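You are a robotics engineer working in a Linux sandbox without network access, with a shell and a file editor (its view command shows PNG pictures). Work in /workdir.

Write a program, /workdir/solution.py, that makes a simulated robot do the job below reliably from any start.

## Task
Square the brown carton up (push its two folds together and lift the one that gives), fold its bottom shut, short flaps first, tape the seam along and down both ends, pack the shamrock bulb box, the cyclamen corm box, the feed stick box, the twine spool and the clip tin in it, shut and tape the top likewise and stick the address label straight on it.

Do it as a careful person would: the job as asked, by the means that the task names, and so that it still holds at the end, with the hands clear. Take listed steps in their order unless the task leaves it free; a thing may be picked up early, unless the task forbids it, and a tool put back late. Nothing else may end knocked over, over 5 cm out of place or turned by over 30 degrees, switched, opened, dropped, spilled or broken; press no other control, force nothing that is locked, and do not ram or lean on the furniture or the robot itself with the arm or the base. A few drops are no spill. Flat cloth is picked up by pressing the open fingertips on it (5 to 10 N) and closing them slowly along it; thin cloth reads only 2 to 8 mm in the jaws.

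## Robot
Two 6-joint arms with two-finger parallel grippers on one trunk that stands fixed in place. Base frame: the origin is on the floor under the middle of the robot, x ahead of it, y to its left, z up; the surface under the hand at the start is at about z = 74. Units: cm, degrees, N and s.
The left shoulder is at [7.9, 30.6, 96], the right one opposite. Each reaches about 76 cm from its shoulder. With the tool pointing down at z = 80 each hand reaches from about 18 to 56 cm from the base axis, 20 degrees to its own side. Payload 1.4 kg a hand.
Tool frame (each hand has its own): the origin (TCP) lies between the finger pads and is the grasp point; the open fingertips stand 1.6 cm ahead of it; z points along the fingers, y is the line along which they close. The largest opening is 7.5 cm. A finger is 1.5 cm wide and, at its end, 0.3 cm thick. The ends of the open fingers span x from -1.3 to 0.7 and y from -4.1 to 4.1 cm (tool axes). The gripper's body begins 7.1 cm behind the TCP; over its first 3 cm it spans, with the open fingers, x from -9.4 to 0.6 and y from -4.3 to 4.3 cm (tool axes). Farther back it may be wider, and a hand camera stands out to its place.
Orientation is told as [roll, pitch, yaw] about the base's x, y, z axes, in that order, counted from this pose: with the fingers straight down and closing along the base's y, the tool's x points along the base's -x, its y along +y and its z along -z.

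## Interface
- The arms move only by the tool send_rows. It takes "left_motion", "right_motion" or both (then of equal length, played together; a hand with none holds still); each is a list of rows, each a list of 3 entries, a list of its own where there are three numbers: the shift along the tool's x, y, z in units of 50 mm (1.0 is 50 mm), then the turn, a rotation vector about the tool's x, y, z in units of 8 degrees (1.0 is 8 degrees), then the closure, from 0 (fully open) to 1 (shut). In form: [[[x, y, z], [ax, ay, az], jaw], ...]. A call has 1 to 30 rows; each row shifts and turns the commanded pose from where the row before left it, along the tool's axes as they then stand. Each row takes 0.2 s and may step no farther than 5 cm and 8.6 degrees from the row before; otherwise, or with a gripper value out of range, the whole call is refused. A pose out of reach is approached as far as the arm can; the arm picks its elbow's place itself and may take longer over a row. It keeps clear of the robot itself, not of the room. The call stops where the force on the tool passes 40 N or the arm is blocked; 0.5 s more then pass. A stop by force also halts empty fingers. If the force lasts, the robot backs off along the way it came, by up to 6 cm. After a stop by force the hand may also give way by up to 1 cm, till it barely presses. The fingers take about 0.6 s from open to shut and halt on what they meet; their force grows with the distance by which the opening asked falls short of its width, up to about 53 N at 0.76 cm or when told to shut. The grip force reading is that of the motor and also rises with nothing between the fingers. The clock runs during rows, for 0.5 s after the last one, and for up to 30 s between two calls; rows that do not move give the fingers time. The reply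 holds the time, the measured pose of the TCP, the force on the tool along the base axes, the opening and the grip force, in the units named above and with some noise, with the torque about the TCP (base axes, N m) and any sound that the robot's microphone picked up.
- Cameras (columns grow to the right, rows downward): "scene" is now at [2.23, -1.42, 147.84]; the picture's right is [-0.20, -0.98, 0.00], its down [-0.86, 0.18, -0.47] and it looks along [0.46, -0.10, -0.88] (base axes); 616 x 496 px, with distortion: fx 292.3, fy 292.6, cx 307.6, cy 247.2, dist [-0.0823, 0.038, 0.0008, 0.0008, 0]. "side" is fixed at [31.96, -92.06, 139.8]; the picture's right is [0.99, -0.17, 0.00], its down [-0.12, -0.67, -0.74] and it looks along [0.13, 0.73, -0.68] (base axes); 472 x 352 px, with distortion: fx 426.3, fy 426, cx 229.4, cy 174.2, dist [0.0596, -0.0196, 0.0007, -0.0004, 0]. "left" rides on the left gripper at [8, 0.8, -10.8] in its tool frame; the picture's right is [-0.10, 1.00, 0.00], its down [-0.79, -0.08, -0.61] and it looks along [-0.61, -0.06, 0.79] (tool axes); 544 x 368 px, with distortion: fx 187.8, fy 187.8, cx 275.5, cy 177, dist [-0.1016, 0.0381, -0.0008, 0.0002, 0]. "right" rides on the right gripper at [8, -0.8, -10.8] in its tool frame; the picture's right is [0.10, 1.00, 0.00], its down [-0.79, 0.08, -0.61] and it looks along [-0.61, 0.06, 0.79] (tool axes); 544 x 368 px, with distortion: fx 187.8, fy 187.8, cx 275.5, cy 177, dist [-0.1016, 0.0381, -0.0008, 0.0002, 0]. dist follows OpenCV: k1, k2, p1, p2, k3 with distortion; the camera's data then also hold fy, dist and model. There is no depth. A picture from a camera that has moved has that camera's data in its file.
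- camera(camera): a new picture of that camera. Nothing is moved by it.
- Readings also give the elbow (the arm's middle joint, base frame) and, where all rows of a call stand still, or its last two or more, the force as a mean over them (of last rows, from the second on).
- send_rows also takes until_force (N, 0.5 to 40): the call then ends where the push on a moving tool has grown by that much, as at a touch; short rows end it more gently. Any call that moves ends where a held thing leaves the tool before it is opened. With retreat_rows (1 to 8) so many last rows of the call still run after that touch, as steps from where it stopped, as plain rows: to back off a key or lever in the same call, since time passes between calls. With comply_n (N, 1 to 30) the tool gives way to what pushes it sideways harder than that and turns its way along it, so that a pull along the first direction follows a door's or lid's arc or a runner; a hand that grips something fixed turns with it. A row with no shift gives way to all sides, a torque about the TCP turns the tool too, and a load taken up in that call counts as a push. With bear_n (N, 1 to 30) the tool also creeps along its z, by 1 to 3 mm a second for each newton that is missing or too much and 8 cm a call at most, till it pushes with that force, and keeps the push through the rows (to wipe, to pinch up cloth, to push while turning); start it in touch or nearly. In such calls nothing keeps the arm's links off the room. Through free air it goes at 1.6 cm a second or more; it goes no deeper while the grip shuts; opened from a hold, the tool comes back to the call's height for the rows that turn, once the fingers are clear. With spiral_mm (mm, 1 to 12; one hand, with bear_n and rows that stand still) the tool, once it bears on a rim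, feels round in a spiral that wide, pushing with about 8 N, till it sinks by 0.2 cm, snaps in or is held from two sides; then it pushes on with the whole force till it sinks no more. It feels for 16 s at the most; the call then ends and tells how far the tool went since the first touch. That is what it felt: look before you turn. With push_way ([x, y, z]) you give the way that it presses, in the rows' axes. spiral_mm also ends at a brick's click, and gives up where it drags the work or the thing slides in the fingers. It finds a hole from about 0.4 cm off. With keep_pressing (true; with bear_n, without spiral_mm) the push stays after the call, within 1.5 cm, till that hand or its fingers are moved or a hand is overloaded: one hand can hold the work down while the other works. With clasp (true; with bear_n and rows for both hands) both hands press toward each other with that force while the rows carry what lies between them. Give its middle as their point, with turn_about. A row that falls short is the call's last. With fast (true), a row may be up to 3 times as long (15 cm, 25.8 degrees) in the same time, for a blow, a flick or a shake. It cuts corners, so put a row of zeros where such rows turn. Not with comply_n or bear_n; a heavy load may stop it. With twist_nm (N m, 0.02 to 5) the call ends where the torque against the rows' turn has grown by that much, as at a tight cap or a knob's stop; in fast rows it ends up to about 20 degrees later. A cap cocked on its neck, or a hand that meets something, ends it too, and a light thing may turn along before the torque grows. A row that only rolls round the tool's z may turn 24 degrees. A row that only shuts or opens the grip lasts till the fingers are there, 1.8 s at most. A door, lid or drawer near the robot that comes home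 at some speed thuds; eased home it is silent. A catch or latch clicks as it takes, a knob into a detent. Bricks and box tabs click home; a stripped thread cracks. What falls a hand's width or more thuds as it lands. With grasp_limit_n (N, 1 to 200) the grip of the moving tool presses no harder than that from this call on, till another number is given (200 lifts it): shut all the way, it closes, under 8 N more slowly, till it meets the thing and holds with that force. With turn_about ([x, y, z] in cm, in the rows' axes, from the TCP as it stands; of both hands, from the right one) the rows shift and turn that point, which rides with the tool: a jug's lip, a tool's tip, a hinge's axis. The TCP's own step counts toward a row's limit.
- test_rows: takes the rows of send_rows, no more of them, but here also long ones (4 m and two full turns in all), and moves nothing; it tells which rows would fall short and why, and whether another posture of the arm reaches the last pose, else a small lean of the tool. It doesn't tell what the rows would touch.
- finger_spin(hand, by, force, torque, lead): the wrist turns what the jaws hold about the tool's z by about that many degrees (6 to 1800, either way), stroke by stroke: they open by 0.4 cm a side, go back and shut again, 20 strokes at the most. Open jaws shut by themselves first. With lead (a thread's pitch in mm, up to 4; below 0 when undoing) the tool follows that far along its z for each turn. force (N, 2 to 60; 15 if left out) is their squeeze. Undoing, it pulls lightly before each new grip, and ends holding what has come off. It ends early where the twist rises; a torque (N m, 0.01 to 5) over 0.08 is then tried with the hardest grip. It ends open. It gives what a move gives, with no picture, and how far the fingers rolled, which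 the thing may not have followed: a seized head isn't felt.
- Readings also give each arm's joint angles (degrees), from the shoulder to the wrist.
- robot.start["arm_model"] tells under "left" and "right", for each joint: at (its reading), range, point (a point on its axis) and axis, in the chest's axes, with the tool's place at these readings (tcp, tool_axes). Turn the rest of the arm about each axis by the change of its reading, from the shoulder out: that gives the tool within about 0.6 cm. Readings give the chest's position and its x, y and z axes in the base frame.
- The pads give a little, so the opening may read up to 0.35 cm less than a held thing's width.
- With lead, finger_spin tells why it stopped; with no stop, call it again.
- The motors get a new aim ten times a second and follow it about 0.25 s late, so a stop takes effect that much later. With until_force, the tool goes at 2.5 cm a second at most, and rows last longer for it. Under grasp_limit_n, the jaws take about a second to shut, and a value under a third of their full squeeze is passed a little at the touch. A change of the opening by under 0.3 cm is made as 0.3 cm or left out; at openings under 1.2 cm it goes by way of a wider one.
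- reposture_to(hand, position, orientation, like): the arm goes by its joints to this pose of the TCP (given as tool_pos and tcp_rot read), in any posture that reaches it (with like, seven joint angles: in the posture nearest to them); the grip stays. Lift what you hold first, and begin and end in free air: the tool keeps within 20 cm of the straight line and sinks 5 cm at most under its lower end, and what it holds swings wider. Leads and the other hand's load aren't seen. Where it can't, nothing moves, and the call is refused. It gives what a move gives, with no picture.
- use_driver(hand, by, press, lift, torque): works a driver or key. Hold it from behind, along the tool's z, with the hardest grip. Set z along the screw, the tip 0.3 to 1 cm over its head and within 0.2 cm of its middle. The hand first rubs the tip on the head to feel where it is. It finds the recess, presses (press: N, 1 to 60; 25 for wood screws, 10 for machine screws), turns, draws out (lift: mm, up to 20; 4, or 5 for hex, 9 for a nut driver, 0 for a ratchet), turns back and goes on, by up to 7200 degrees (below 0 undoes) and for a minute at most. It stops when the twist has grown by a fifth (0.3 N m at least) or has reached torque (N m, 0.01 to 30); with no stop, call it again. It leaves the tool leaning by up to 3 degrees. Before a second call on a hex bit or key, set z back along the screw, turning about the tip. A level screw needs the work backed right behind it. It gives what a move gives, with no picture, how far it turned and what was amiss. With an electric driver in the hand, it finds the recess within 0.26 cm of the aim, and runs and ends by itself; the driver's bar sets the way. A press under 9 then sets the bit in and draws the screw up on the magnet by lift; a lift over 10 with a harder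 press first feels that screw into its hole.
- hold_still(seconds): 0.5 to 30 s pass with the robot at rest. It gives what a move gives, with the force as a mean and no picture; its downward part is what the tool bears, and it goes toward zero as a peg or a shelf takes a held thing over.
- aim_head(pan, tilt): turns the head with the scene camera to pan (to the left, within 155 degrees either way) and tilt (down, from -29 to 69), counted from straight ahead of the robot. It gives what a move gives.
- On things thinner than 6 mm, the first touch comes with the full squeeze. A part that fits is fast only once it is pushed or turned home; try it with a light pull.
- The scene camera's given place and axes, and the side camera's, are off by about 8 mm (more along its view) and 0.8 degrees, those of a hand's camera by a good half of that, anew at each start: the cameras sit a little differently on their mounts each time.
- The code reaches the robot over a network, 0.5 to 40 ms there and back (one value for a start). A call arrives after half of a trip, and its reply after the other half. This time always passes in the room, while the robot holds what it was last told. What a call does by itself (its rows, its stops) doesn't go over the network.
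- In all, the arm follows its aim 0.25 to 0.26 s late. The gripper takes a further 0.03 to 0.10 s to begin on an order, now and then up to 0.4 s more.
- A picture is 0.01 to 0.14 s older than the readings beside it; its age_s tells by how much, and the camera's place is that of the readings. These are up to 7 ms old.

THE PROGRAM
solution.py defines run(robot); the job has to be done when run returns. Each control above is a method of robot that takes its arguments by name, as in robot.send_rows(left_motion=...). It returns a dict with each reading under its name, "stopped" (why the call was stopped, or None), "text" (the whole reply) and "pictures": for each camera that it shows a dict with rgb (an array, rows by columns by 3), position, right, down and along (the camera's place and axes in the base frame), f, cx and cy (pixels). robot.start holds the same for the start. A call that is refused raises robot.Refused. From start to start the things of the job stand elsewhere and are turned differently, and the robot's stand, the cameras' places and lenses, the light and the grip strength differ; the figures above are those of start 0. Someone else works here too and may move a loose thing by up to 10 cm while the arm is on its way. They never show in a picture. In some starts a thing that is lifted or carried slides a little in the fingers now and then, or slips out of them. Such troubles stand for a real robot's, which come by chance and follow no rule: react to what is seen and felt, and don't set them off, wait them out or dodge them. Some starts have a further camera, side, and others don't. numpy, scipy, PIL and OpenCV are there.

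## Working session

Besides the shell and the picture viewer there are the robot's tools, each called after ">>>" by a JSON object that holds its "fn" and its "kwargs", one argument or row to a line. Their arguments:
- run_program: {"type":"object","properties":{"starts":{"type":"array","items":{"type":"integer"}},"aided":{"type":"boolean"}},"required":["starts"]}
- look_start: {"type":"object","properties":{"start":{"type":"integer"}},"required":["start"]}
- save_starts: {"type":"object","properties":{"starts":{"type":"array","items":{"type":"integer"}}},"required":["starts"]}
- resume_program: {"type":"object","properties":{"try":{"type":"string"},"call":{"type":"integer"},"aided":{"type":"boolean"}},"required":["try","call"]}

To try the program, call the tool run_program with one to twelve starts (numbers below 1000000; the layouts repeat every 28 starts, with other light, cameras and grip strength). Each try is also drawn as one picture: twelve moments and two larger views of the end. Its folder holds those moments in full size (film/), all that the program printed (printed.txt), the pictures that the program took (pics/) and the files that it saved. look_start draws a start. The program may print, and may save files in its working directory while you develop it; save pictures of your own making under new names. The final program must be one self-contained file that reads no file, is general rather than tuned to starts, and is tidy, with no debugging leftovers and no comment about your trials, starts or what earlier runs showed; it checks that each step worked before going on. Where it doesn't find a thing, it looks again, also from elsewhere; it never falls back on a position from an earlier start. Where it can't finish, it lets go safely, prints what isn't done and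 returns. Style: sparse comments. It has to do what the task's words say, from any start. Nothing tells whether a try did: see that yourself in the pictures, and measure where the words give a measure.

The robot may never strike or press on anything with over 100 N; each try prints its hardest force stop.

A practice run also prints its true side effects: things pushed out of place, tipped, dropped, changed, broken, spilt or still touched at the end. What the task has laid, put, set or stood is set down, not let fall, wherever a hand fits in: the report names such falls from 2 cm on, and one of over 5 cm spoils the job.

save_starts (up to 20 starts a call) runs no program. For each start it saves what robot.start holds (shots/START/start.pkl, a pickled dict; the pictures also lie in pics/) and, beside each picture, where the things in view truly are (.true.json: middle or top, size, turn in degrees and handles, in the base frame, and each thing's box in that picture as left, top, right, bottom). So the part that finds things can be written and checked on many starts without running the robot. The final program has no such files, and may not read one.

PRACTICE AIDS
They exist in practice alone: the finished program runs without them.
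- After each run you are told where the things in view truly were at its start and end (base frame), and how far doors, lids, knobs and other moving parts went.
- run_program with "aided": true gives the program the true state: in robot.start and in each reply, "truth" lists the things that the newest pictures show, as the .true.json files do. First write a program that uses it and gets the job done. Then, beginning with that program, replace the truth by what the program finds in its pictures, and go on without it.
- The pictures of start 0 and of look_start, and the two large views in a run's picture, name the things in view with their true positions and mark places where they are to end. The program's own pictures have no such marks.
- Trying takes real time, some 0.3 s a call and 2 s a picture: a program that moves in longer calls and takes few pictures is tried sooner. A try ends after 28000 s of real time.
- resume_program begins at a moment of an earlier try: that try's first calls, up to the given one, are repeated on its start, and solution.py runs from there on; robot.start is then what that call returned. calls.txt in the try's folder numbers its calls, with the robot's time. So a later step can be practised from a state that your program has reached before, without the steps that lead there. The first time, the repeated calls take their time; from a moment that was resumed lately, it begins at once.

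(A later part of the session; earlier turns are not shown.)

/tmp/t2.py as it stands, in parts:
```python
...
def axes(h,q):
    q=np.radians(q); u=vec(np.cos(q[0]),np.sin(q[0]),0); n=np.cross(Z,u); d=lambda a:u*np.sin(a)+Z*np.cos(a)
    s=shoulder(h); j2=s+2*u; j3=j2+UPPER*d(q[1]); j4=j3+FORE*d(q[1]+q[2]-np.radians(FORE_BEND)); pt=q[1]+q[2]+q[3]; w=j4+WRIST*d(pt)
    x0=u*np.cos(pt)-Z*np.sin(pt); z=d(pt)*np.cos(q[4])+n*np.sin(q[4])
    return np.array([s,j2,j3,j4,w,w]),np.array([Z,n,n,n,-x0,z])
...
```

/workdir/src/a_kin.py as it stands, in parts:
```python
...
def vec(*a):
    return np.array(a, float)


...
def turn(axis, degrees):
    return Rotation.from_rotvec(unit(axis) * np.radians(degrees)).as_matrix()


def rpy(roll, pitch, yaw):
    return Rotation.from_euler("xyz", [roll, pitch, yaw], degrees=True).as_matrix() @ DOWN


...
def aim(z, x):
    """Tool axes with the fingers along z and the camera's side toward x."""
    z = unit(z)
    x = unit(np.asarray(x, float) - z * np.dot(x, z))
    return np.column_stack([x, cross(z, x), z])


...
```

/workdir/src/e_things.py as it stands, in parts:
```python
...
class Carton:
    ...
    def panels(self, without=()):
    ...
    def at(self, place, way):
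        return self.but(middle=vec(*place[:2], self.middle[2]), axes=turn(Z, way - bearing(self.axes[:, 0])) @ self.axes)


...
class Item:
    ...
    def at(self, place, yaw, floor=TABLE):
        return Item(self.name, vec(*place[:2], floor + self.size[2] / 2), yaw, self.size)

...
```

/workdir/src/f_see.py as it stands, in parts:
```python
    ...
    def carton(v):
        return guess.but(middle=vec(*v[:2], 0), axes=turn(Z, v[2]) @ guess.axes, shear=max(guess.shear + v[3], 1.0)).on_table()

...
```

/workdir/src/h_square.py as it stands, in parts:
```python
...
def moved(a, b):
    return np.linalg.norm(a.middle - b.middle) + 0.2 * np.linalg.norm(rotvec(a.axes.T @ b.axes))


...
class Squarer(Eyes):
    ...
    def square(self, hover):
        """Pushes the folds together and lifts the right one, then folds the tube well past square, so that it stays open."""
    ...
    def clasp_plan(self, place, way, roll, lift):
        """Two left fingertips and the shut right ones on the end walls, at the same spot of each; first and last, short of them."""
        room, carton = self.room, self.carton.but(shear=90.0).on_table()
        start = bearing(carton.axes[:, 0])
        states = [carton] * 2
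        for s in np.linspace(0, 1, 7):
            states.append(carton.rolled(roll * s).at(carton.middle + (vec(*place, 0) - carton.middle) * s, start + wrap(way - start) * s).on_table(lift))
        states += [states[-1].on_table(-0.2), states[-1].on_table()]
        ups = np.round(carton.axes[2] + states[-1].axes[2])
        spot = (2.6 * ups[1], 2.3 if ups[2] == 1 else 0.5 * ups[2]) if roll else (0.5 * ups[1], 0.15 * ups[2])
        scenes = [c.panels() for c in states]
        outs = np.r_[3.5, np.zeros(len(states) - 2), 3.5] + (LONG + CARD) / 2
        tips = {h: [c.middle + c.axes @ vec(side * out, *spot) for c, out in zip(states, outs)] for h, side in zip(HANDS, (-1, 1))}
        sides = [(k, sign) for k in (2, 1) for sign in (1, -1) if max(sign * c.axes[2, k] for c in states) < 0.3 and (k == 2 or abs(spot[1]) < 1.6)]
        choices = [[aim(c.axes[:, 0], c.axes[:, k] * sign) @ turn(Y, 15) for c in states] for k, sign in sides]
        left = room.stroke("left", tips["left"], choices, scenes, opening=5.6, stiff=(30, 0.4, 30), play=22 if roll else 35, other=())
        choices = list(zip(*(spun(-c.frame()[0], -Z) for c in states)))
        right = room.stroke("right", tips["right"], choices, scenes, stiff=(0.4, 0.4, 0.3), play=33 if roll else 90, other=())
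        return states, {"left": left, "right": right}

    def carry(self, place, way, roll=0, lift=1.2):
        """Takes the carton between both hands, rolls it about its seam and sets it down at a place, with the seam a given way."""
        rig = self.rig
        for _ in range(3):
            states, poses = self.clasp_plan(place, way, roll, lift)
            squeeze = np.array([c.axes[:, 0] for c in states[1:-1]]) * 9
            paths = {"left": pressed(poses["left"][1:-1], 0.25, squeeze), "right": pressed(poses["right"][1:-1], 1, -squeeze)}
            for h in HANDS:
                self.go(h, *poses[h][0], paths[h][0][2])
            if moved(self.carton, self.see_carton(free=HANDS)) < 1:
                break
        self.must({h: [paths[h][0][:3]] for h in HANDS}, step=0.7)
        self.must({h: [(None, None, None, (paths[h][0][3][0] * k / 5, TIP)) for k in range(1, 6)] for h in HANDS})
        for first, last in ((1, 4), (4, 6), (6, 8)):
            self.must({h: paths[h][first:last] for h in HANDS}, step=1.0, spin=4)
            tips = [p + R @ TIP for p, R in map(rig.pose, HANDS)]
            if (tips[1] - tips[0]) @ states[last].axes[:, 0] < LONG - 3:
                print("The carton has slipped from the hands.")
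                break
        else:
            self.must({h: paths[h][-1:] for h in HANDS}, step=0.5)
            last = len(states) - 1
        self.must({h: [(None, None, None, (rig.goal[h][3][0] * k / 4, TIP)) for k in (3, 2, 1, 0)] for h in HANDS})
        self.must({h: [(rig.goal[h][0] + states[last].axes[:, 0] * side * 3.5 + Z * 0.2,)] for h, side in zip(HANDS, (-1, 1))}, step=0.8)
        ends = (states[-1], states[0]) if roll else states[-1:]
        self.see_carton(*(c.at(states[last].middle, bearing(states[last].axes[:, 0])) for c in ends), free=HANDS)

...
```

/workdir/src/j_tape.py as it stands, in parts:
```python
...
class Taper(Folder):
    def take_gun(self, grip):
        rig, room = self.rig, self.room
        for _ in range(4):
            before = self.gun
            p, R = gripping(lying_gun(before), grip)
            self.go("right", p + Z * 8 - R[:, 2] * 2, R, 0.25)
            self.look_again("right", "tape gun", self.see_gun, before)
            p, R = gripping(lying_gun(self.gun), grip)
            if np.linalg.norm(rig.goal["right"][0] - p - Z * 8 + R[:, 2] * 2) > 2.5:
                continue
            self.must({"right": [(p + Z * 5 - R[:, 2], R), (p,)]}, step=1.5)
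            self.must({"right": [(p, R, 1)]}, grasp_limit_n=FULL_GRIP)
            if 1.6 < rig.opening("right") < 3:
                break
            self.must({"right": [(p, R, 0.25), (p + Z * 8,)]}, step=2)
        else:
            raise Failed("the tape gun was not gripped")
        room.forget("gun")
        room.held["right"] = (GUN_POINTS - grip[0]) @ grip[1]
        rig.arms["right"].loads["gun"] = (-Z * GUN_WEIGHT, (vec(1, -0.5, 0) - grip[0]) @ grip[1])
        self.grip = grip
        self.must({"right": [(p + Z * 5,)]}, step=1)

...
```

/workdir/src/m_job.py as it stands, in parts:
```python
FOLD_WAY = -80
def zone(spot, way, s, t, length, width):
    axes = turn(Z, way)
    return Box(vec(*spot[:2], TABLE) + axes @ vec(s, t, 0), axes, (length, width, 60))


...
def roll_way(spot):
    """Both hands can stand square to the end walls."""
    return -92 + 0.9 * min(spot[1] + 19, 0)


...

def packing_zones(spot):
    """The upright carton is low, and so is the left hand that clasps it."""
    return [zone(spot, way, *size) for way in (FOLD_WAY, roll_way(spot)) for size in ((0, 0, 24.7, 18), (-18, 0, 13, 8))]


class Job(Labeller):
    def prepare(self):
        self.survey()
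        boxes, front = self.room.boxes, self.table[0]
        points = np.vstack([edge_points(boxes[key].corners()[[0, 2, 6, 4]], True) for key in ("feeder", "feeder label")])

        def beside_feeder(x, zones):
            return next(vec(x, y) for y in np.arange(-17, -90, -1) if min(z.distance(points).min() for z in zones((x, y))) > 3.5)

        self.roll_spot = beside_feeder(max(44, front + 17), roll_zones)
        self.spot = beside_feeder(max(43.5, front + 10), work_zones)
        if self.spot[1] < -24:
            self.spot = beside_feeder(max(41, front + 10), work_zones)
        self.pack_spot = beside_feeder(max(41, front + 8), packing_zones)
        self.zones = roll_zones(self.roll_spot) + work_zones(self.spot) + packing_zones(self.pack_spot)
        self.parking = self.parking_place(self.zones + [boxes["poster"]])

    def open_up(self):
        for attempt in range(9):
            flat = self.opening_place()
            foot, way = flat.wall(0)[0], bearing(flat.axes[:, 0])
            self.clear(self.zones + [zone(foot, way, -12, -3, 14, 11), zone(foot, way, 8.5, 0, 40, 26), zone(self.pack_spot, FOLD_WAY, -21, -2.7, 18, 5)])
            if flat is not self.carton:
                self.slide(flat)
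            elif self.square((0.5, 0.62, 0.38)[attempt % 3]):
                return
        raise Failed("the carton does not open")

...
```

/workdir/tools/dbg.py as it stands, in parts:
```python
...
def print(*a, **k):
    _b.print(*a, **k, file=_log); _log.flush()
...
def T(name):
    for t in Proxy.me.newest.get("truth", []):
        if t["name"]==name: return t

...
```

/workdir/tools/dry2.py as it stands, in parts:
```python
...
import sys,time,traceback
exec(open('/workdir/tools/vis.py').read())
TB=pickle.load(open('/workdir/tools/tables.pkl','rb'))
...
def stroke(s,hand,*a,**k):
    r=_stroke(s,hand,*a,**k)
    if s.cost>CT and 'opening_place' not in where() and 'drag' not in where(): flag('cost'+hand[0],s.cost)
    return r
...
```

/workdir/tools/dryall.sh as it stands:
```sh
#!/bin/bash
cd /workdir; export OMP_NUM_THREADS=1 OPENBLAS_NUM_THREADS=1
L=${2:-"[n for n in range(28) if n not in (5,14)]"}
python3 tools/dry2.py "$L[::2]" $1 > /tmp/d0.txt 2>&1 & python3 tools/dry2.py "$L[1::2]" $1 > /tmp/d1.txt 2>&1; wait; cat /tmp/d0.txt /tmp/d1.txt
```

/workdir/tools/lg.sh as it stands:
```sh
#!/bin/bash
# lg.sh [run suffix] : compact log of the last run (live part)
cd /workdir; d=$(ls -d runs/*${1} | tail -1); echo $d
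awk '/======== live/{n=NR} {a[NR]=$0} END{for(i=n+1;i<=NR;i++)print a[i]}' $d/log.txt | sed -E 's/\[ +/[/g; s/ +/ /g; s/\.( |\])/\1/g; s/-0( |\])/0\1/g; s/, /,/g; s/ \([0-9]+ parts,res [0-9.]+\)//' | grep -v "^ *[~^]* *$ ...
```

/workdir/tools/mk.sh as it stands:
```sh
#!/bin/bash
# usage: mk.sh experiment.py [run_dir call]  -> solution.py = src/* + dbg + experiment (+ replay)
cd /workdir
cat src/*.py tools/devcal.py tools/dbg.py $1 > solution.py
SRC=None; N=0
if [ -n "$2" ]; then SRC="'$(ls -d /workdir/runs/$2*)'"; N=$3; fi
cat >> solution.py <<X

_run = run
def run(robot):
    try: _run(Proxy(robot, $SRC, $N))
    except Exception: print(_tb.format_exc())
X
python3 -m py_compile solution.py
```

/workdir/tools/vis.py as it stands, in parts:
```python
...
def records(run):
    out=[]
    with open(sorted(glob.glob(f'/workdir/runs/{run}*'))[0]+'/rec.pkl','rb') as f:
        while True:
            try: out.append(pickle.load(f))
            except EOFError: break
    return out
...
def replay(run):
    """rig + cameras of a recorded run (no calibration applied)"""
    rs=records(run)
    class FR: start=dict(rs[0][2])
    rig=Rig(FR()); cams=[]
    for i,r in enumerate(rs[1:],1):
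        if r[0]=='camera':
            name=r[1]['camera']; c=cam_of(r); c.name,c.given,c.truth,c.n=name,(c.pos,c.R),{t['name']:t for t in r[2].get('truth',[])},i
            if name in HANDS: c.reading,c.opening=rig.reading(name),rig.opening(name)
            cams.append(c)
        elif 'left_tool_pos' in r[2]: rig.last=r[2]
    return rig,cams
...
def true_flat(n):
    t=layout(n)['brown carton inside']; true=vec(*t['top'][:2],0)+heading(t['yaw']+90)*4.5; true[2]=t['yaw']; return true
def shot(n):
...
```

```bash
cd /workdir; ls runs/084_start4/pics | tail -8; python3 - <<'E'
exec(open('/workdir/tools/vis.py').read())
R=records('084')
for i in range(93,100):
    r=R[i][2]
    tr=r.get('truth',[])
    print(i,R[i][0],[ (t['name'].replace('brown carton','C'),t.get('centre'),t.get('now'),t.get('tilt'),t.get('yaw')) for t in tr if t['name']=='brown carton' or 'wall' in t['name']])
    if 'left_tool_pos' in r: print('   ',r['left_tcp_rot'],r['right_tcp_rot'], rpy(*r['left_tcp_rot']).round(2).T.tolist())
E
```

```text
122_scene.json
122_scene.png
128_scene.json
128_scene.png
129_scene.json
129_scene.png
132_scene.json
132_scene.png
93 camera [('C', [49.1, -13.2, 74.2], None, 0, -88.0), ('C left wall', [48.6, -1.3, 82.9], 88.1, None, None), ('C right wall', [49.7, -25.7, 82.9], 88.1, None, None), ('C back wall', [49.2, -13.8, 91.5], 91.9, None, None)]
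94 send_rows [('C', [49.1, -13.2, 74.2], None, 0, -88.0), ('C left wall', [48.6, -1.3, 82.9], 88.1, None, None), ('C right wall', [49.6, -25.7, 82.9], 88.1, None, None), ('C back wall', [49.1, -13.8, 91.5], 91.9, None, None)]
    [6.5, -77.1, -96.2] [-56.8, 39.7, -160.3] [[0.02, 0.22, -0.97], [1.0, 0.0, 0.03], [0.01, -0.98, -0.22]]
95 send_rows [('C', [47.8, -11.5, 78.5], None, 19, -92.0), ('C left wall', [47.7, -2.6, 83.0], 53.3, None, None), ('C right wall', [47.0, -25.7, 90.5], 53.3, None, None), ('C back wall', [46.9, -16.7, 95.0], 126.7, None, None)]
    [11.0, -77.7, -103.3] [-58.9, 38.2, -159.2] [[0.05, 0.21, -0.98], [1.0, -0.04, 0.04], [-0.03, -0.98, -0.21]]
96 send_rows [('C', [47.0, -10.8, 77.2], None, 14, -92.0), ('C left wall', [47.1, -2.9, 82.0], 47.9, None, None), ('C right wall', [46.3, -26.5, 87.8], 47.9, None, None), ('C back wall', [46.5, -18.6, 92.6], 132.1, None, None)]
    [18.2, -78.4, -112.6] [-63.4, 35.4, -164.3] [[0.08, 0.19, -0.98], [0.99, -0.08, 0.06], [-0.07, -0.98, -0.19]]
97 send_rows [('C', [47.4, -10.1, 75.0], None, 4, -90.0), ('C right wall', [47.5, -26.1, 83.5], 59.1, None, None), ('C left wall', [47.4, -1.8, 82.0], 59.1, None, None), ('C back wall', [47.5, -17.8, 90.5], 120.9, None, None)]
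    [9.9, -77.7, -101.8] [-61.8, 36.8, -166.2] [[0.04, 0.21, -0.98], [1.0, -0.04, 0.04], [-0.03, -0.98, -0.21]]
98 send_rows [('C', [47.6, -9.7, 74.2], None, 0, -89.0), ('C left wall', [47.5, -1.4, 82.1], 63.3, None, None), ('C right wall', [47.7, -25.7, 81.9], 63.3, None, None), ('C back wall', [47.6, -17.4, 89.7], 116.7, None, None)]
    [5.2, -76.8, -96.3] [-62.0, 38.0, -167.3] [[0.03, 0.23, -0.97], [1.0, -0.02, 0.02], [-0.02, -0.97, -0.23]]
99 camera [('C', [47.6, -9.7, 74.2], None, 0, -89.0), ('C left wall', [47.5, -1.4, 82.1], 63.3, None, None), ('C right wall', [47.7, -25.7, 81.9], 63.3, None, None), ('C back wall', [47.6, -17.4, 89.7], 116.7, None, None)]
```

View /workdir/runs/084_start4/film.png

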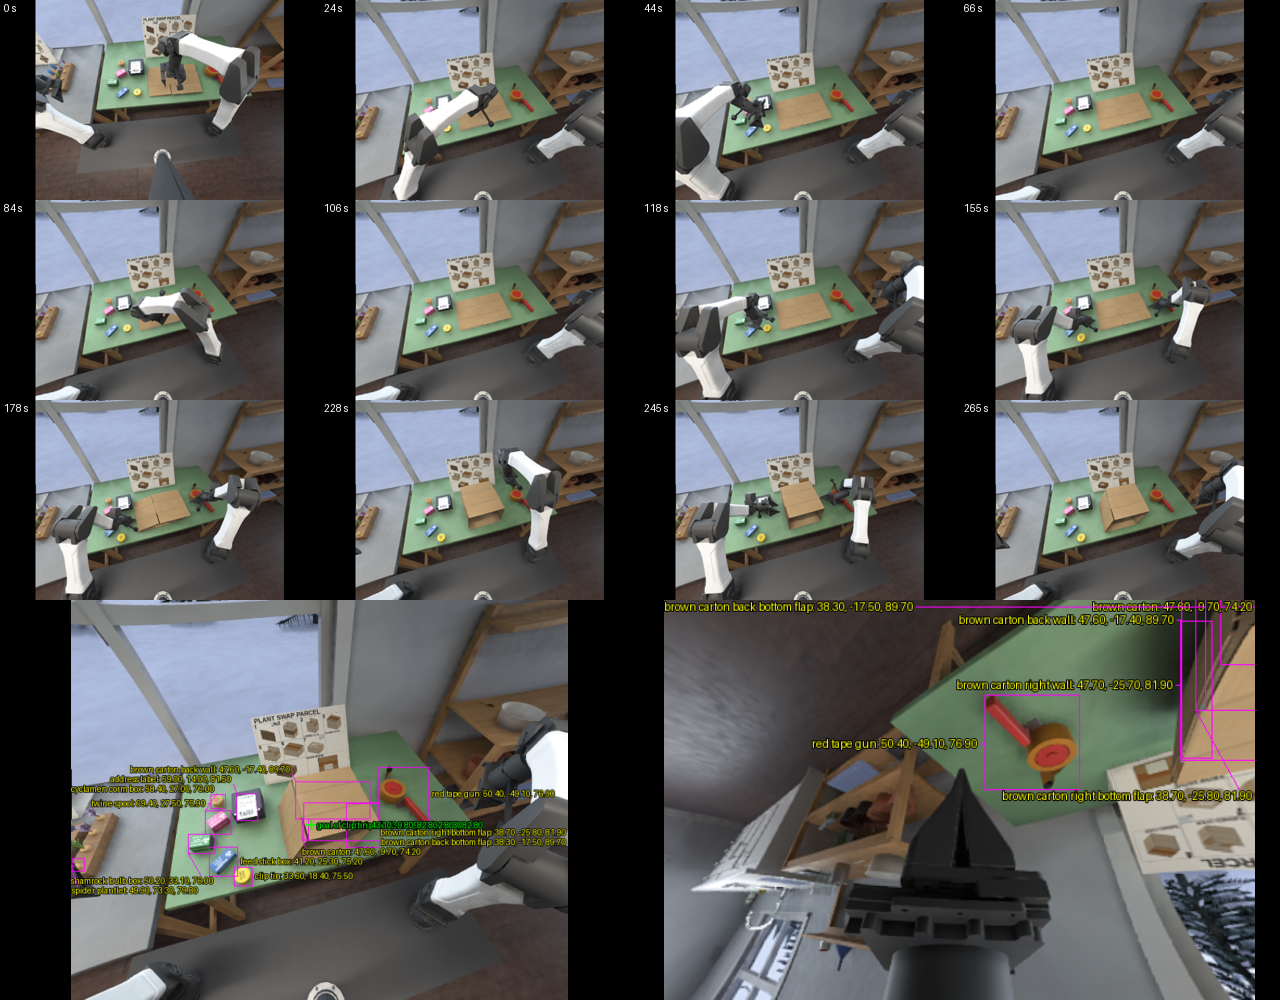

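```bash
cd /workdir; cat > tools/sub.py <<'E'
def sub(f,a,b):
    f=f if '/' in f else f'/workdir/src/{f}.py'
    s=open(f).read(); assert s.count(a)==1,(f,a,s.count(a)); open(f,'w').write(s.replace(a,b))
def cut(f,a,b,new):
    f=f if '/' in f else f'/workdir/src/{f}.py'
    s=open(f).read(); i=s.index(a); j=s.index(b,i) if b else len(s); open(f,'w').write(s[:i]+new+s[j:])
E
python3 - <<'E'
exec(open('/workdir/tools/sub.py').read())
cut('h_square','        ups = np.round','        scenes = [c.panels()','''        ups = np.sign(np.round(carton.axes[2] + states[-1].axes[2]))
        spot = (4.3 * ups[1], (-1, 0, 2.3 if roll else 1.8)[int(ups[2]) + 1])
''')
cut('h_square','        sides = [(k, sign)','        choices = list(zip','''        signs = [sign for sign in (1, -1) if max(sign * c.axes[2, 2] for c in states) < 0.3]
        choices = [[aim(c.axes[:, 0], c.axes[:, 2] * sign) @ turn(Y, 18) for c in states] for sign in signs]
        left = room.stroke("left", tips["left"], choices, scenes, opening=5.6, stiff=(30, 0.4, 30), play=22 if roll else 35, other=())
''')
sub('h_square','"""Two left fingertips and the shut right ones on the end walls, at the same spot of each; first and last, short of them."""','"""The shut right fingertips on one end wall, and on the other the open left ones, which keep the tube square."""')
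sub('h_square','for c in states[1:-1]]) * 9','for c in states[1:-1]]) * (8.5 if roll else 7)')
sub('h_square','''        for _ in range(4):
            if moved(self.carton, self.carton.at(place, way)) < within:''','''        for slack in (0, 1.5, 2.5, 3.5):
            if moved(self.carton, self.carton.at(place, way)) < within + slack:''')
cut('m_job','def packing_zones','class Job','''def packing_zones(spot):
    return [zone(spot, FOLD_WAY, 0, 0, 24.7, 18), zone(spot + vec(2, 0), roll_way(spot), 0, 0, 24.7, 18)]


''')
sub('m_job','beside_feeder(max(41, front + 8), packing_zones)','beside_feeder(max(41, front + 8), lambda spot: packing_zones(spot) + [zone(spot, -90, -18, 0, 13, 8)])')
sub('m_job',', zone(self.pack_spot, FOLD_WAY, -21, -2.7, 18, 5)])','])')
E
tools/mk.sh exp/job.py 084 89; (time tools/dryall.sh 99 "[4,0,2,13,20,10]") 2>&1 | cut -c1-520
```

```text
4: r[ 47. -17.] s[ 43.5 -17. ] p[ 41. -17.] cl>34,14 [r-61 l50] | d R d d d R R d fe>36,4 sh>36,4 cy>36,6 tw>34,4 d 55s 
     2:_c/carry hitl feeder l 1.3; 4:tape_seam/hold_shut reachr 7; 4:tape_seam/take_gun reachr 7; 5:_c/carry hitl clip tin 0.8; 8:tape_seam/hold_shut reachr 7; 8:tape_seam/take_gun reachr 6
2: r[ 52. -24.] s[ 45. -17.] p[ 43. -17.] cy>39,6 tw>39,18 [r-67 l58] | d R d d d R R d cy>42,6 fe>42,6 sh>42,6 cl>39,4 d 56s 
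     4:tape_seam/hold_shut reachr 5; 4:tape_seam/take_gun reachr 4.9; 8:tape_seam/hold_shut reachr 6; 8:tape_seam/take_gun reachr 5
20: r[ 44. -28.] s[ 41. -28.] p[ 41. -28.] sh>29,-2 cy>42,-6 slide[-3. -1.]-23 [r-60 l24] | d R d d d R R d sh>32,-6 drag-cl[-4.  3.] cl>29,-9 d 62s 
     1:squaring_cost/cracking costr 35; 1:square/bracing costl 15; 1:open_up/square hitl cyclamen 0.8; 1:square/_ot hitl cyclamen 0.8; 1:square/raise_tube hitl cyclamen 0.8; 4:tape_seam/hold_shut reachr 9; 4:tape_seam/take_gun reachr 8; 5:_c/carry hitl twine sp 0.8; 8:tape_seam/hold_shut reachr 8; 8:tape_seam/take_gun reachr 7
0: r[ 47. -25.] s[ 43.5 -17. ] p[ 41. -17.] tw>34,11 fe>39,4 cy>56,11 [r-59 l26] | d R d d d R R d sh>34,14 fe>36,4 cy>36,6 d 51s 
     4:tape_seam/hold_shut reachr 7; 4:tape_seam/take_gun reachr 7; 8:tape_seam/hold_shut reachr 7; 8:tape_seam/take_gun reachr 7
13: r[ 47. -27.] s[ 41. -17.] p[ 41. -25.] tw>34,1 sh>36,11 slide[-8.  0.]0 [r-70 l55] | d R d d d R R d cl>34,-4 fe>36,-4 drag-cy[-12.  -0.] cy>36,-4 d 75s 
     1:squaring_cost/bracing costl 65; 1:squaring_cost/cracking costr 21; 4:tape_seam/hold_shut reachr 9; 4:tape_seam/take_gun reachr 8; 5:_c/carry hitl clip tin 0.8; 5:carry/clasp_plan costl 19; 8:tape_seam/hold_shut reachr 8; 8:tape_seam/take_gun reachr 7; 10:label/take_label costl 24
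10: r[ 44. -23.] s[ 43.5 -24. ] p[ 41. -27.] nodrag-cy fe>44,14 nodrag-cy fe>44,14 nodrag-cy fe>44,14 nodrag-cy fe>44,14 nodrag-cy fe>44,14 nodrag-cy fe>44,14 nodrag-cy fe>44,14 nodrag-cy fe>44,14 nodrag-cy fe>44,14 nodrag-cy fe>44,14 nodrag-cy fe>44,14 nodrag-cy fe>44,14 22s FAIL 1 the work place could not be cleared open_up/clear
     1:squaring_cost/bracing costl 116

real	2m53.657s
user	5m11.605s
sys	0m1.140s
```

>>> {"fn": "resume_program", "kwargs": {
  "try": "084_start4",
  "call": 89,
  "aided": true
}}

```text
start 4: the program ran to its end; ended at 434 s after 100 calls; force stops 0; side effects: none; picture: runs/085_start4/film.png
truly, at the start (base frame, cm): brown carton middle [49.5, -6.5, 74.2], turned -90.0 degrees; shamrock bulb box middle [50.2, 33.1, 76.0], turned 86.0 degrees; brown carton inside top [45.0, -6.5, 82.8], turned -90.0 degrees; cyclamen corm box middle [58.4, 27.0, 76.0], turned 121.0 degrees; feed stick box middle [41.2, 25.3, 75.2], turned 130.0 degrees; twine spool middle [69.4, 27.5, 75.9], turned 145.0 degrees; clip tin middle [39.6, 13.8, 75.5], turned -174.0 degrees; address label middle [59.0, 14.0, 81.5], turned -90.0 degrees; brown carton front bottom flap middle [40.1, -6.5, 74.2], turned to 0.0 degrees (shut 90.0, open 0.0); brown carton left bottom flap middle [40.5, -3.0, 74.9], turned to 0.0 degrees (shut 90.0, open 0.0); brown carton back bottom flap middle [40.1, -23.5, 75.2], turned to 0.0 degrees (shut 90.0, open 0.0); brown carton left wall middle [49.5, -3.0, 74.9], turned to 2.0 degrees (shut 90.0, open 0.0); brown carton right bottom flap middle [40.5, -27.0, 74.5], turned to -0.0 degrees (shut 90.0, open 0.0); brown carton back wall middle [49.5, -23.5, 75.2], turned to 178.0 degrees (shut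 90.0, open 0.0); spider plantlet middle [49.9, 73.3, 79.8], turned 90.0 degrees; brown carton right wall middle [49.5, -27.0, 74.5], turned to 2.0 degrees (shut 90.0, open 0.0)
truly, at the end (base frame, cm): brown carton middle [42.5, -17.3, 87.6], turned -62.0 degrees; shamrock bulb box middle [50.2, 33.1, 76.0], turned 86.0 degrees; brown carton inside top [50.2, -13.3, 92.1], turned -62.0 degrees; cyclamen corm box middle [58.4, 27.0, 76.0], turned 121.0 degrees; feed stick box middle [41.2, 25.3, 75.2], turned 130.0 degrees; twine spool middle [69.4, 27.5, 75.9], turned 145.0 degrees; clip tin middle [33.6, 18.4, 75.5], turned 6.0 degrees; address label middle [59.0, 14.0, 81.5], turned -90.0 degrees; red tape gun middle [50.4, -49.1, 76.9], turned 10.0 degrees; brown carton front bottom flap middle [42.5, -17.3, 97.0], turned to 0.3 degrees (shut 90.0, open 0.0); brown carton right bottom flap middle [56.7, -27.9, 96.6], turned to 1.4 degrees (shut 90.0, open 0.0); brown carton right wall middle [56.7, -28.0, 87.6], turned to 62.7 degrees (shut 90.0, open 0.0); spider plantlet middle [49.9, 73.3, 79.8], turned 90.0 degrees
truly, parts that move: brown carton front bottom flap turns from 90 (shut) to 0 (open) degrees: 0 at the start, 0 to 0.3 on the way, 0.3 at the end; brown carton left bottom flap turns from 90 (shut) to 0 (open) degrees: 0 at the start, 0 to 1.1 on the way, 1 at the end; brown carton back bottom flap turns from 90 (shut) to 0 (open) degrees: 0 at the start, 0 to 0.4 on the way, 0.4 at the end; brown carton left wall turns from 90 (shut) to 0 (open) degrees: 2 at the start, 2 to 112 on the way, 62.7 at the end; brown carton right bottom flap turns from 90 (shut) to 0 (open) degrees: -0 at the start, -0 to 1.4 on the way, 1.4 at the end; brown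 carton back wall turns from 90 (shut) to 0 (open) degrees: 178 at the start, 45 to 178 on the way, 117.3 at the end; brown carton right wall turns from 90 (shut) to 0 (open) degrees: 2 at the start, 2 to 135 on the way, 62.7 at the end; brown carton left top flap turns from 90 (shut) to 0 (open) degrees: 0 at the start, 0 to 1.9 on the way, 1.1 at the end
```

```bash
cd /workdir; W=190 tools/lg.sh | grep -v " go<" | grep -v "^ File\|^ self\.\|^ step" | tail -110 | cut -c1-170
```

```text
runs/085_start4
=== STEP 2 folding the bottom at call 89 clock 228 cpu 1
#93 SEE carry<bring carton [49.2 -13.7 82.9] way -87.7 shear 89 fits 0.77/0.06
 carton [49.1 -13.5 82.9] moved[-0.1 0.2 0 ] turned[0 0 0] shear 88 flaps [[0,0,0,0],[0,0,0,1]]
#94 245s carry<bring | l p[48.5 0.4 87.5] e[-0.1 0.2 0.3] a0 F[-4 2 2] o5.63 | r p[49.7 -27.9 87.4] e[0.3 -0.4 -0.4] a1 F[2 -3 0] o0.0
#95 246s carry<bring | l p[48.4 0.2 87.5] e[-0.2 0 0.4] a0 F[-1 8 0] o5.6 | r p[49.6 -27.7 87.6] e[0.2 -0.1 -0.2] a0 F[2 -7 0] o0.0
#96 248s carry<bring | l p[48 -0.6 87.5] e[-0.1 0.3 0.4] a1 F[1 7 2] o5.6 | r p[48.4 -28.6 87.4] e[0.2 0.1 -0.3] a1 F[2 -7 -1] o0.0
#97 248s carry<bring | l p[47.3 -1.7 87.5] e[-0.2 0.2 0.4] a1 F[0 7 2] o5.6 | r p[47.3 -29.7 87.4] e[0.4 0 -0.2] a0 F[-1 -5 0] o0.0
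#98 249s carry<bring | l p[46.7 -2.8 87.5] e[-0.2 0.3 0.4] a1 F[-2 8 2] o5.6 | r p[45.9 -30.7 87.4] e[0.2 0.1 -0.2] a0 F[1 -8 0] o0.0
#99 250s carry<bring | l p[46.7 -2.8 87.5] e[-0.2 0.3 0.6] a1 F[-3 8 3] o5.6 | r p[45.9 -30.7 87.4] e[0.3 0.1 -0.1] a0 F[0 -6 0] o0.0
#100 252s carry<bring | l p[46.8 -2.7 87.4] e[-0.1 0.4 0.4] a1 F[-1 1 0] o5.63 | r p[45.8 -31 87.3] e[0.1 -0.2 -0.2] a0 F[0 -1 0] o0.0
#101 253s carry<bring | l p[46.9 0.5 86.8] e[-0.1 0 -0.4] a0 F[1 0 -1] o5.63 | r p[45.7 -34.3 87.8] e[0.2 0 0.1] a1 F[-1 2 0] o0.0
#102 SEE carry<bring carton [46.9 -17.1 82.9] way -89.5 shear 90 fits 0.76/0.03
 carton [46.8 -16.7 82.9] moved[0 0.4 0 ] turned[0 0 0] shear 88 flaps [[0,0,0,0],[0,0,0,1]]
#106 SEE carry<stand carton [46.9 -17.1 82.9] way -89.6 shear 90 fits 0.76/0.04
 carton [46.8 -16.7 82.9] moved[0 0.4 0 ] turned[0 0 0] shear 88 flaps [[0,0,0,0],[0,0,0,1]]
#107 265s carry<stand | l p[45.8 -2.8 87.6] e[-0.1 0.3 0.4] a1 F[-2 0 1] o5.63 | r p[45.8 -31.1 87.6] e[0.1 -0.3 -0.2] a1 F[1 -2 -1] o0.0
#108 267s carry<stand | l p[45.6 -3 87.7] e[-0.3 0.1 0.5] a1 F[1 9 1] o5.6 | r p[45.8 -30.9 87.8] e[0.1 0 -0.1] a0 F[3 -12 -1] o0.0
#109 270s carry<stand | l p[46.1 -4.8 95.2] e[-1.9 -1.7 0.4] a4 F[0 0 -2] o5.63 | r p[47.3 -28.2 95.9] e[-0.2 2.7 0.6] a5 F[0 1 -1] o0.0
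The carton has slipped from the hands.
#110 271s carry<stand | l p[47.7 -3.1 95 ] e[-0.3 0 0.2] a1 F[-1 0 1] o5.63 | r p[47.5 -30.7 95.4] e[0 0.1 0 ] a1 F[-3 3 -2] o0.0
#111 273s carry<stand | l p[47.8 0.4 94.8] e[-0.3 0 -0.2] a1 F[2 0 -1] o5.63 | r p[47.7 -34.2 95.5] e[0.2 0.1 0 ] a2 F[-2 2 -1] o0.0
#112 SEE carry<stand carton [45 -18.3 82.9] way -104.3 shear 90 fits 0.17/0.30 0.52/0.02
 carton [45.1 -17.4 82.7] moved[0.1 0.9 -0.1] turned[0 0 2] shear 81 flaps [[0,0,0,0],[0,0,0,1]]
#115 SEE carry<bring carton [45 -18.3 82.9] way -104.4 shear 90 fits 0.52/0.02
 carton [45.1 -17.4 82.7] moved[0.1 0.9 -0.1] turned[0 0 2] shear 81 flaps [[0,0,0,0],[0,0,0,1]]
#116 285s carry<bring | l p[48 -4.1 87.5] e[0 0.6 0.3] a0 F[-5 3 4] o5.6 | r p[41.5 -32.2 87.6] e[0.1 -0.5 -0.1] a1 F[0 -3 0] o0.0
#117 287s carry<bring | l p[47.9 -4.5 87.6] e[-0.2 0.2 0.5] a1 F[2 7 -1] o5.6 | r p[41.7 -31.8 87.8] e[0.3 -0.1 0.1] a0 F[0 -9 -1] o0.0
#118 288s carry<bring | l p[47.7 -4.1 87.6] e[0.1 0 0.5] a1 F[3 6 1] o5.6 | r p[43.2 -31.7 87.8] e[0.3 -0.3 0.2] a1 F[-2 -7 0] o0.0
#119 289s carry<bring | l p[47.2 -3.7 87.6] e[-0.1 -0.1 0.5] a1 F[4 5 -2] o5.63 | r p[44.6 -31.5 87.8] e[0.3 -0.3 0.2] a1 F[-2 -6 0] o0.0
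#120 290s carry<bring | l p[46.8 -3.2 87.6] e[-0.1 -0.2 0.4] a1 F[2 5 -1] o5.6 | r p[45.9 -31 87.8] e[0.2 -0.2 0.2] a1 F[-2 -4 -1] o0.0
#121 291s carry<bring | l p[46.8 -3.2 87.5] e[-0.1 -0.1 0.6] a1 F[1 6 1] o5.6 | r p[45.9 -31 87.8] e[0.3 -0.2 0.4] a1 F[-1 -6 2] o0.0
#122 292s carry<bring | l p[46.7 -2.9 87.1] e[-0.2 0.2 0.1] a0 F[0 0 0] o5.63 | r p[45.9 -31.2 87.6] e[0.2 -0.4 0.2] a1 F[0 1 1] o0.0
#123 293s carry<bring | l p[46.8 0.4 86.8] e[-0.2 0 -0.3] a0 F[0 0 -1] o5.63 | r p[45.5 -34.3 87.7] e[0 0.1 0.1] a2 F[-2 2 0] o0.0
#124 SEE carry<bring carton [46.7 -17.6 82.9] way -89.3 shear 90 fits 0.74/0.03
 carton [46.7 -17.2 82.9] moved[-0.1 0.4 0 ] turned[0 0 0] shear 88 flaps [[0,0,0,0],[0,0,0,1]]
#128 SEE carry<stand carton [46.7 -17.6 82.9] way -89.4 shear 90 fits 0.77/0.03
 carton [46.7 -17.2 82.9] moved[-0.1 0.4 0 ] turned[0 0 0] shear 88 flaps [[0,0,0,0],[0,0,0,1]]
#129 308s carry<stand | l p[45.5 -3.4 87.7] e[-0.2 0.2 0.5] a1 F[-1 1 1] o5.63 | r p[45.6 -31.7 87.5] e[0.1 -0.3 -0.2] a1 F[2 -2 0] o0.0
#130 310s carry<stand | l p[45.4 -3.7 87.8] e[-0.3 0 0.6] a1 F[-1 8 0] o5.63 | r p[45.6 -31.5 87.8] e[0.1 -0.1 0.1] a0 F[-2 -3 0] o0.0
#131 313s carry<stand | l p[47.1 -3.7 94.6] e[-0.8 -0.2 -0.2] a1 F[-4 9 0] o5.63 | r p[47.5 -31.3 95.1] e[0.1 -0.2 -0.1] a0 F[4 -12 0] o0.0
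#132 315s carry<stand | l p[49.9 -3.5 96.8] e[0 -0.2 1.3] a3 F[-4 10 1] o5.63 | r p[49 -31 96.2] e[0 0.1 0.4] a1 F[1 -9 1] o0.0
#133 317s carry<stand | l p[51.8 -3.4 94.4] e[0.5 -0.2 3.3] a7 F[-7 10 4] o5.63 | r p[50.1 -31.2 92.4] e[0.2 -0.2 1.2] a1 F[-3 -6 2] o0.0
#134 318s carry<stand | l p[52.2 -3.6 94.2] e[0.9 -0.3 5.2] a9 F[-2 10 6] o5.63 | r p[50.3 -31.2 92.2] e[0.3 -0.3 3.3] a4 F[-5 -8 6] o0.0
#135 320s carry<stand | l p[51.1 -2.9 89 ] e[-0.2 0.4 -0.1] a0 F[0 0 0] o5.63 | r p[50.1 -31.4 89.2] e[0.2 -0.5 0.3] a1 F[-1 1 1] o0.0
#136 321s carry<stand | l p[51.2 0.2 89 ] e[-0.2 0 -0.3] a0 F[2 -1 0] o5.63 | r p[49.9 -34.4 89.3] e[0.1 0 0.2] a2 F[-3 2 0] o0.0
#137 SEE carry<stand carton [52.5 -17.1 82.9] way -94.8 shear 90 fits 0.61/0.16 0.57/0.02
 carton [52.4 -16.7 82.8] moved[-0.1 0.4 0 ] turned[0 0 1] shear 86 flaps [[0,0,0,1],[0,-1,0,1]]
#140 SEE carry<bring carton [52.5 -17.1 82.9] way -95.3 shear 90 fits 0.58/0.02
 carton [52.4 -16.7 82.8] moved[-0.1 0.4 0 ] turned[0 0 2] shear 86 flaps [[0,0,0,1],[0,-1,0,1]]
#141 334s carry<bring | l p[53.4 -2.9 87.6] e[0 0.3 0.5] a1 F[-3 2 2] o5.63 | r p[51 -31.3 87.3] e[0 -0.5 -0.3] a0 F[1 -2 0] o0.0
#142 336s carry<bring | l p[53.2 -3.1 87.7] e[-0.2 0.1 0.5] a1 F[-2 7 1] o5.6 | r p[51.1 -31 87.6] e[0.1 -0.2 0 ] a0 F[0 -7 0] o0.0
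#143 338s carry<bring | l p[51.6 -3 87.8] e[0.3 0.2 0.6] a2 F[5 6 0] o5.6 | r p[49.4 -30.9 87.5] e[0.2 -0.1 -0.1] a0 F[4 -10 -1] o0.0
#144 339s carry<bring | l p[49.6 -2.9 87.7] e[0.5 0.2 0.6] a2 F[3 6 0] o5.6 | r p[47.6 -30.9 87.6] e[0.2 -0.1 0 ] a0 F[2 -7 -1] o0.0
#145 340s carry<bring | l p[47.4 -2.8 87.7] e[0.5 0.2 0.5] a2 F[3 6 0] o5.63 | r p[45.9 -30.9 87.6] e[0.3 0 0 ] a0 F[1 -6 -1] o0.0
#146 341s carry<bring | l p[47.3 -2.9 87.6] e[0.4 0.2 0.6] a2 F[2 7 2] o5.6 | r p[45.8 -30.9 87.5] e[0.2 -0.1 0.1] a0 F[0 -4 0] o0.0
#147 342s carry<bring | l p[47.2 -2.7 87.5] e[0.3 0.4 0.5] a1 F[1 0 0] o5.63 | r p[45.9 -31.1 87.4] e[0.2 -0.3 0.1] a0 F[-1 0 0] o0.0
#148 344s carry<bring | l p[46.8 0.4 86.8] e[-0.3 -0.1 -0.4] a0 F[1 -1 -2] o5.63 | r p[45.7 -34.4 87.7] e[0.1 0 0.1] a2 F[-2 2 1] o0.0
#149 SEE carry<bring carton [47 -17.3 82.9] way -90.3 shear 90 fits 0.71/0.03
 carton [46.9 -16.9 82.9] moved[-0.1 0.4 0 ] turned[0 0 0] shear 88 flaps [[0,0,0,1],[0,-1,0,1]]
#153 SEE carry<stand carton [47 -17.3 82.9] way -90.2 shear 90 fits 0.74/0.03
 carton [46.9 -16.9 82.9] moved[-0.1 0.4 0 ] turned[0 0 0] shear 88 flaps [[0,0,0,1],[0,-1,0,1]]
#154 357s carry<stand | l p[46 -3.1 87.6] e[-0.2 0.2 0.4] a1 F[-1 1 0] o5.63 | r p[45.5 -31.5 87.4] e[0 -0.4 -0.2] a1 F[-1 1 1] o0.0
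#155 358s carry<stand | l p[45.9 -3.4 87.7] e[-0.3 0 0.5] a1 F[-1 9 2] o5.63 | r p[45.6 -31.3 87.6] e[0.1 -0.2 0 ] a0 F[1 -9 0] o0.0
#156 361s carry<stand | l p[47.5 -3.3 94.3] e[-0.8 -0.1 -0.5] a1 F[-1 8 -1] o5.63 | r p[47.6 -31.3 94.8] e[0.2 -0.3 -0.4] a0 F[0 -8 -1] o0.0
#157 363s carry<stand | l p[48.5 -5 96.2] e[-1.7 -1.7 0.7] a4 F[-5 2 1] o5.63 | r p[49 -29 96.4] e[-0.1 2 0.6] a3 F[-3 2 -1] o0.0
The carton has slipped from the hands.
#158 365s carry<stand | l p[49.8 -3.3 95.7] e[-0.4 0 0.3] a1 F[3 -1 -1] o5.63 | r p[49.2 -31.2 95.8] e[0.1 -0.2 0 ] a0 F[-4 4 0] o0.0
#159 366s carry<stand | l p[50.1 0.3 95.4] e[-0.1 0.1 -0.3] a0 F[2 -1 0] o5.63 | r p[49.1 -34.5 96 ] e[0.1 0 0 ] a2 F[5 -4 0] o0.0
#161 SEE carry<stand carton [32.2 -15.9 82.9] way -87.8 shear 90 fits 0.22/0.57 0.30/0.47 0.26/0.60 0.42/0.01
 carton [32.3 -15.2 82.8] moved[0.1 0.7 0 ] turned[0 0 0] shear 86 flaps [[0,0,0,0],[0,-1,0,1]]
#164 SEE carry<bring carton [32.2 -15.9 82.9] way -87.8 shear 90 fits 0.42/0.01
 carton [32.3 -15.2 82.8] moved[0.1 0.7 0 ] turned[0 0 0] shear 86 flaps [[0,1,0,1],[0,-1,0,1]]
#165 381s carry<bring | l p[31.8 -1.6 87.5] e[-0.2 0.3 0.2] a1 F[-1 2 2] o5.63 | r p[32.5 -30 87.5] e[0.2 -0.3 0 ] a1 F[-2 -2 1] o0.0
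#166 383s carry<bring | l p[32 -1.8 87.5] e[0 0.1 0.3] a1 F[-2 8 0] o5.63 | r p[32.4 -30 87.6] e[0.2 -0.2 0 ] a0 F[0 -7 0] o0.0
#167 385s carry<bring | l p[36.4 -2.2 87.4] e[-0.5 0.1 0.2] a0 F[-2 6 -1] o5.63 | r p[36.7 -30.4 87.6] e[0 -0.2 0.1] a1 F[-1 -5 1] o0.0
#168 386s carry<bring | l p[41.5 -2.7 87.4] e[-0.4 0 0.3] a1 F[-2 7 2] o5.6 | r p[41.1 -30.7 87.6] e[-0.1 -0.2 0.1] a1 F[-4 -4 3] o0.0
#169 388s carry<bring | l p[46.2 -3.2 87.4] e[-0.7 -0.1 0.3] a1 F[-3 6 1] o5.6 | r p[45.7 -31.1 87.8] e[0 -0.3 0.2] a0 F[-4 -2 2] o0.0
#170 389s carry<bring | l p[46.2 -3.1 87.4] e[-0.7 -0.1 0.4] a1 F[-2 7 1] o5.6 | r p[45.7 -31.1 87.8] e[0 -0.2 0.4] a0 F[-2 -5 1] o0.0
#171 390s carry<bring | l p[46.4 -3.1 87.4] e[-0.5 0 0.4] a1 F[4 0 -1] o5.6 | r p[46 -31.3 87.7] e[0.3 -0.5 0.3] a1 F[-1 0 0] o0.0
#172 392s carry<bring | l p[46.7 0.4 87 ] e[-0.3 -0.1 -0.2] a0 F[4 -2 -4] o5.63 | r p[45.8 -34.6 87.6] e[0.2 -0.2 0.1] a2 F[2 -3 -2] o0.0
#173 SEE carry<bring carton [46.6 -17.3 82.9] way -91.8 shear 90 fits 0.79/0.02
 carton [46.5 -17 82.9] moved[0 0.4 0 ] turned[0 0 1] shear 90 flaps [[0,1,0,1],[0,-1,0,1]]
#177 SEE carry<stand carton [46.5 -17.3 82.9] way -91.9 shear 90 fits 0.80/0.03
 carton [46.5 -17 82.9] moved[0 0.3 0 ] turned[0 0 1] shear 90 flaps [[0,1,0,1],[0,-1,0,1]]
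#178 408s carry<stand | l p[45.8 -3 87.7] e[-0.3 0.3 0.5] a1 F[-1 1 0] o5.63 | r p[44.9 -31.4 87.8] e[0.1 -0.4 -0.1] a0 F[1 -2 0] o0.0
#179 410s carry<stand | l p[45.8 -3.3 87.8] e[-0.3 0 0.6] a1 F[0 8 1] o5.63 | r p[44.9 -31.1 87.9] e[0.1 -0.1 0.1] a1 F[-2 -5 1] o0.0
#180 413s carry<stand | l p[47.9 -3.2 94.8] e[-0.3 0.1 0.1] a1 F[4 6 -3] o5.63 | r p[47.1 -31.1 95 ] e[0.1 -0.1 -0.4] a0 F[1 -9 0] o0.0
#181 415s carry<stand | l p[49.8 -3.4 96.1] e[-0.3 -0.2 0.6] a2 F[-1 8 0] o5.63 | r p[49 -31.2 96.1] e[0.1 -0.3 0.3] a1 F[3 -11 0] o0.0
#182 417s carry<stand | l p[49.6 -5.2 92.4] e[-1.7 -2 1.3] a5 F[-5 2 0] o5.63 | r p[49.7 -29.1 92.1] e[-0.2 1.8 0.9] a4 F[-3 2 0] o0.0
The carton has slipped from the hands.
#183 418s carry<stand | l p[50.9 -3.1 91.5] e[-0.4 0.1 0.5] a0 F[-3 0 -1] o5.63 | r p[50 -31.1 91.1] e[0.1 -0.2 -0.1] a1 F[2 -1 0] o0.0
#184 420s carry<stand | l p[51.2 0.3 90.9] e[-0.2 0.1 -0.4] a1 F[2 -1 -1] o5.63 | r p[50 -34.5 91.7] e[0.2 0 0.3] a2 F[-2 2 0] o0.0
Traceback (most recent call last):
<run_path>.Failed: the carton does not stand as it should
```

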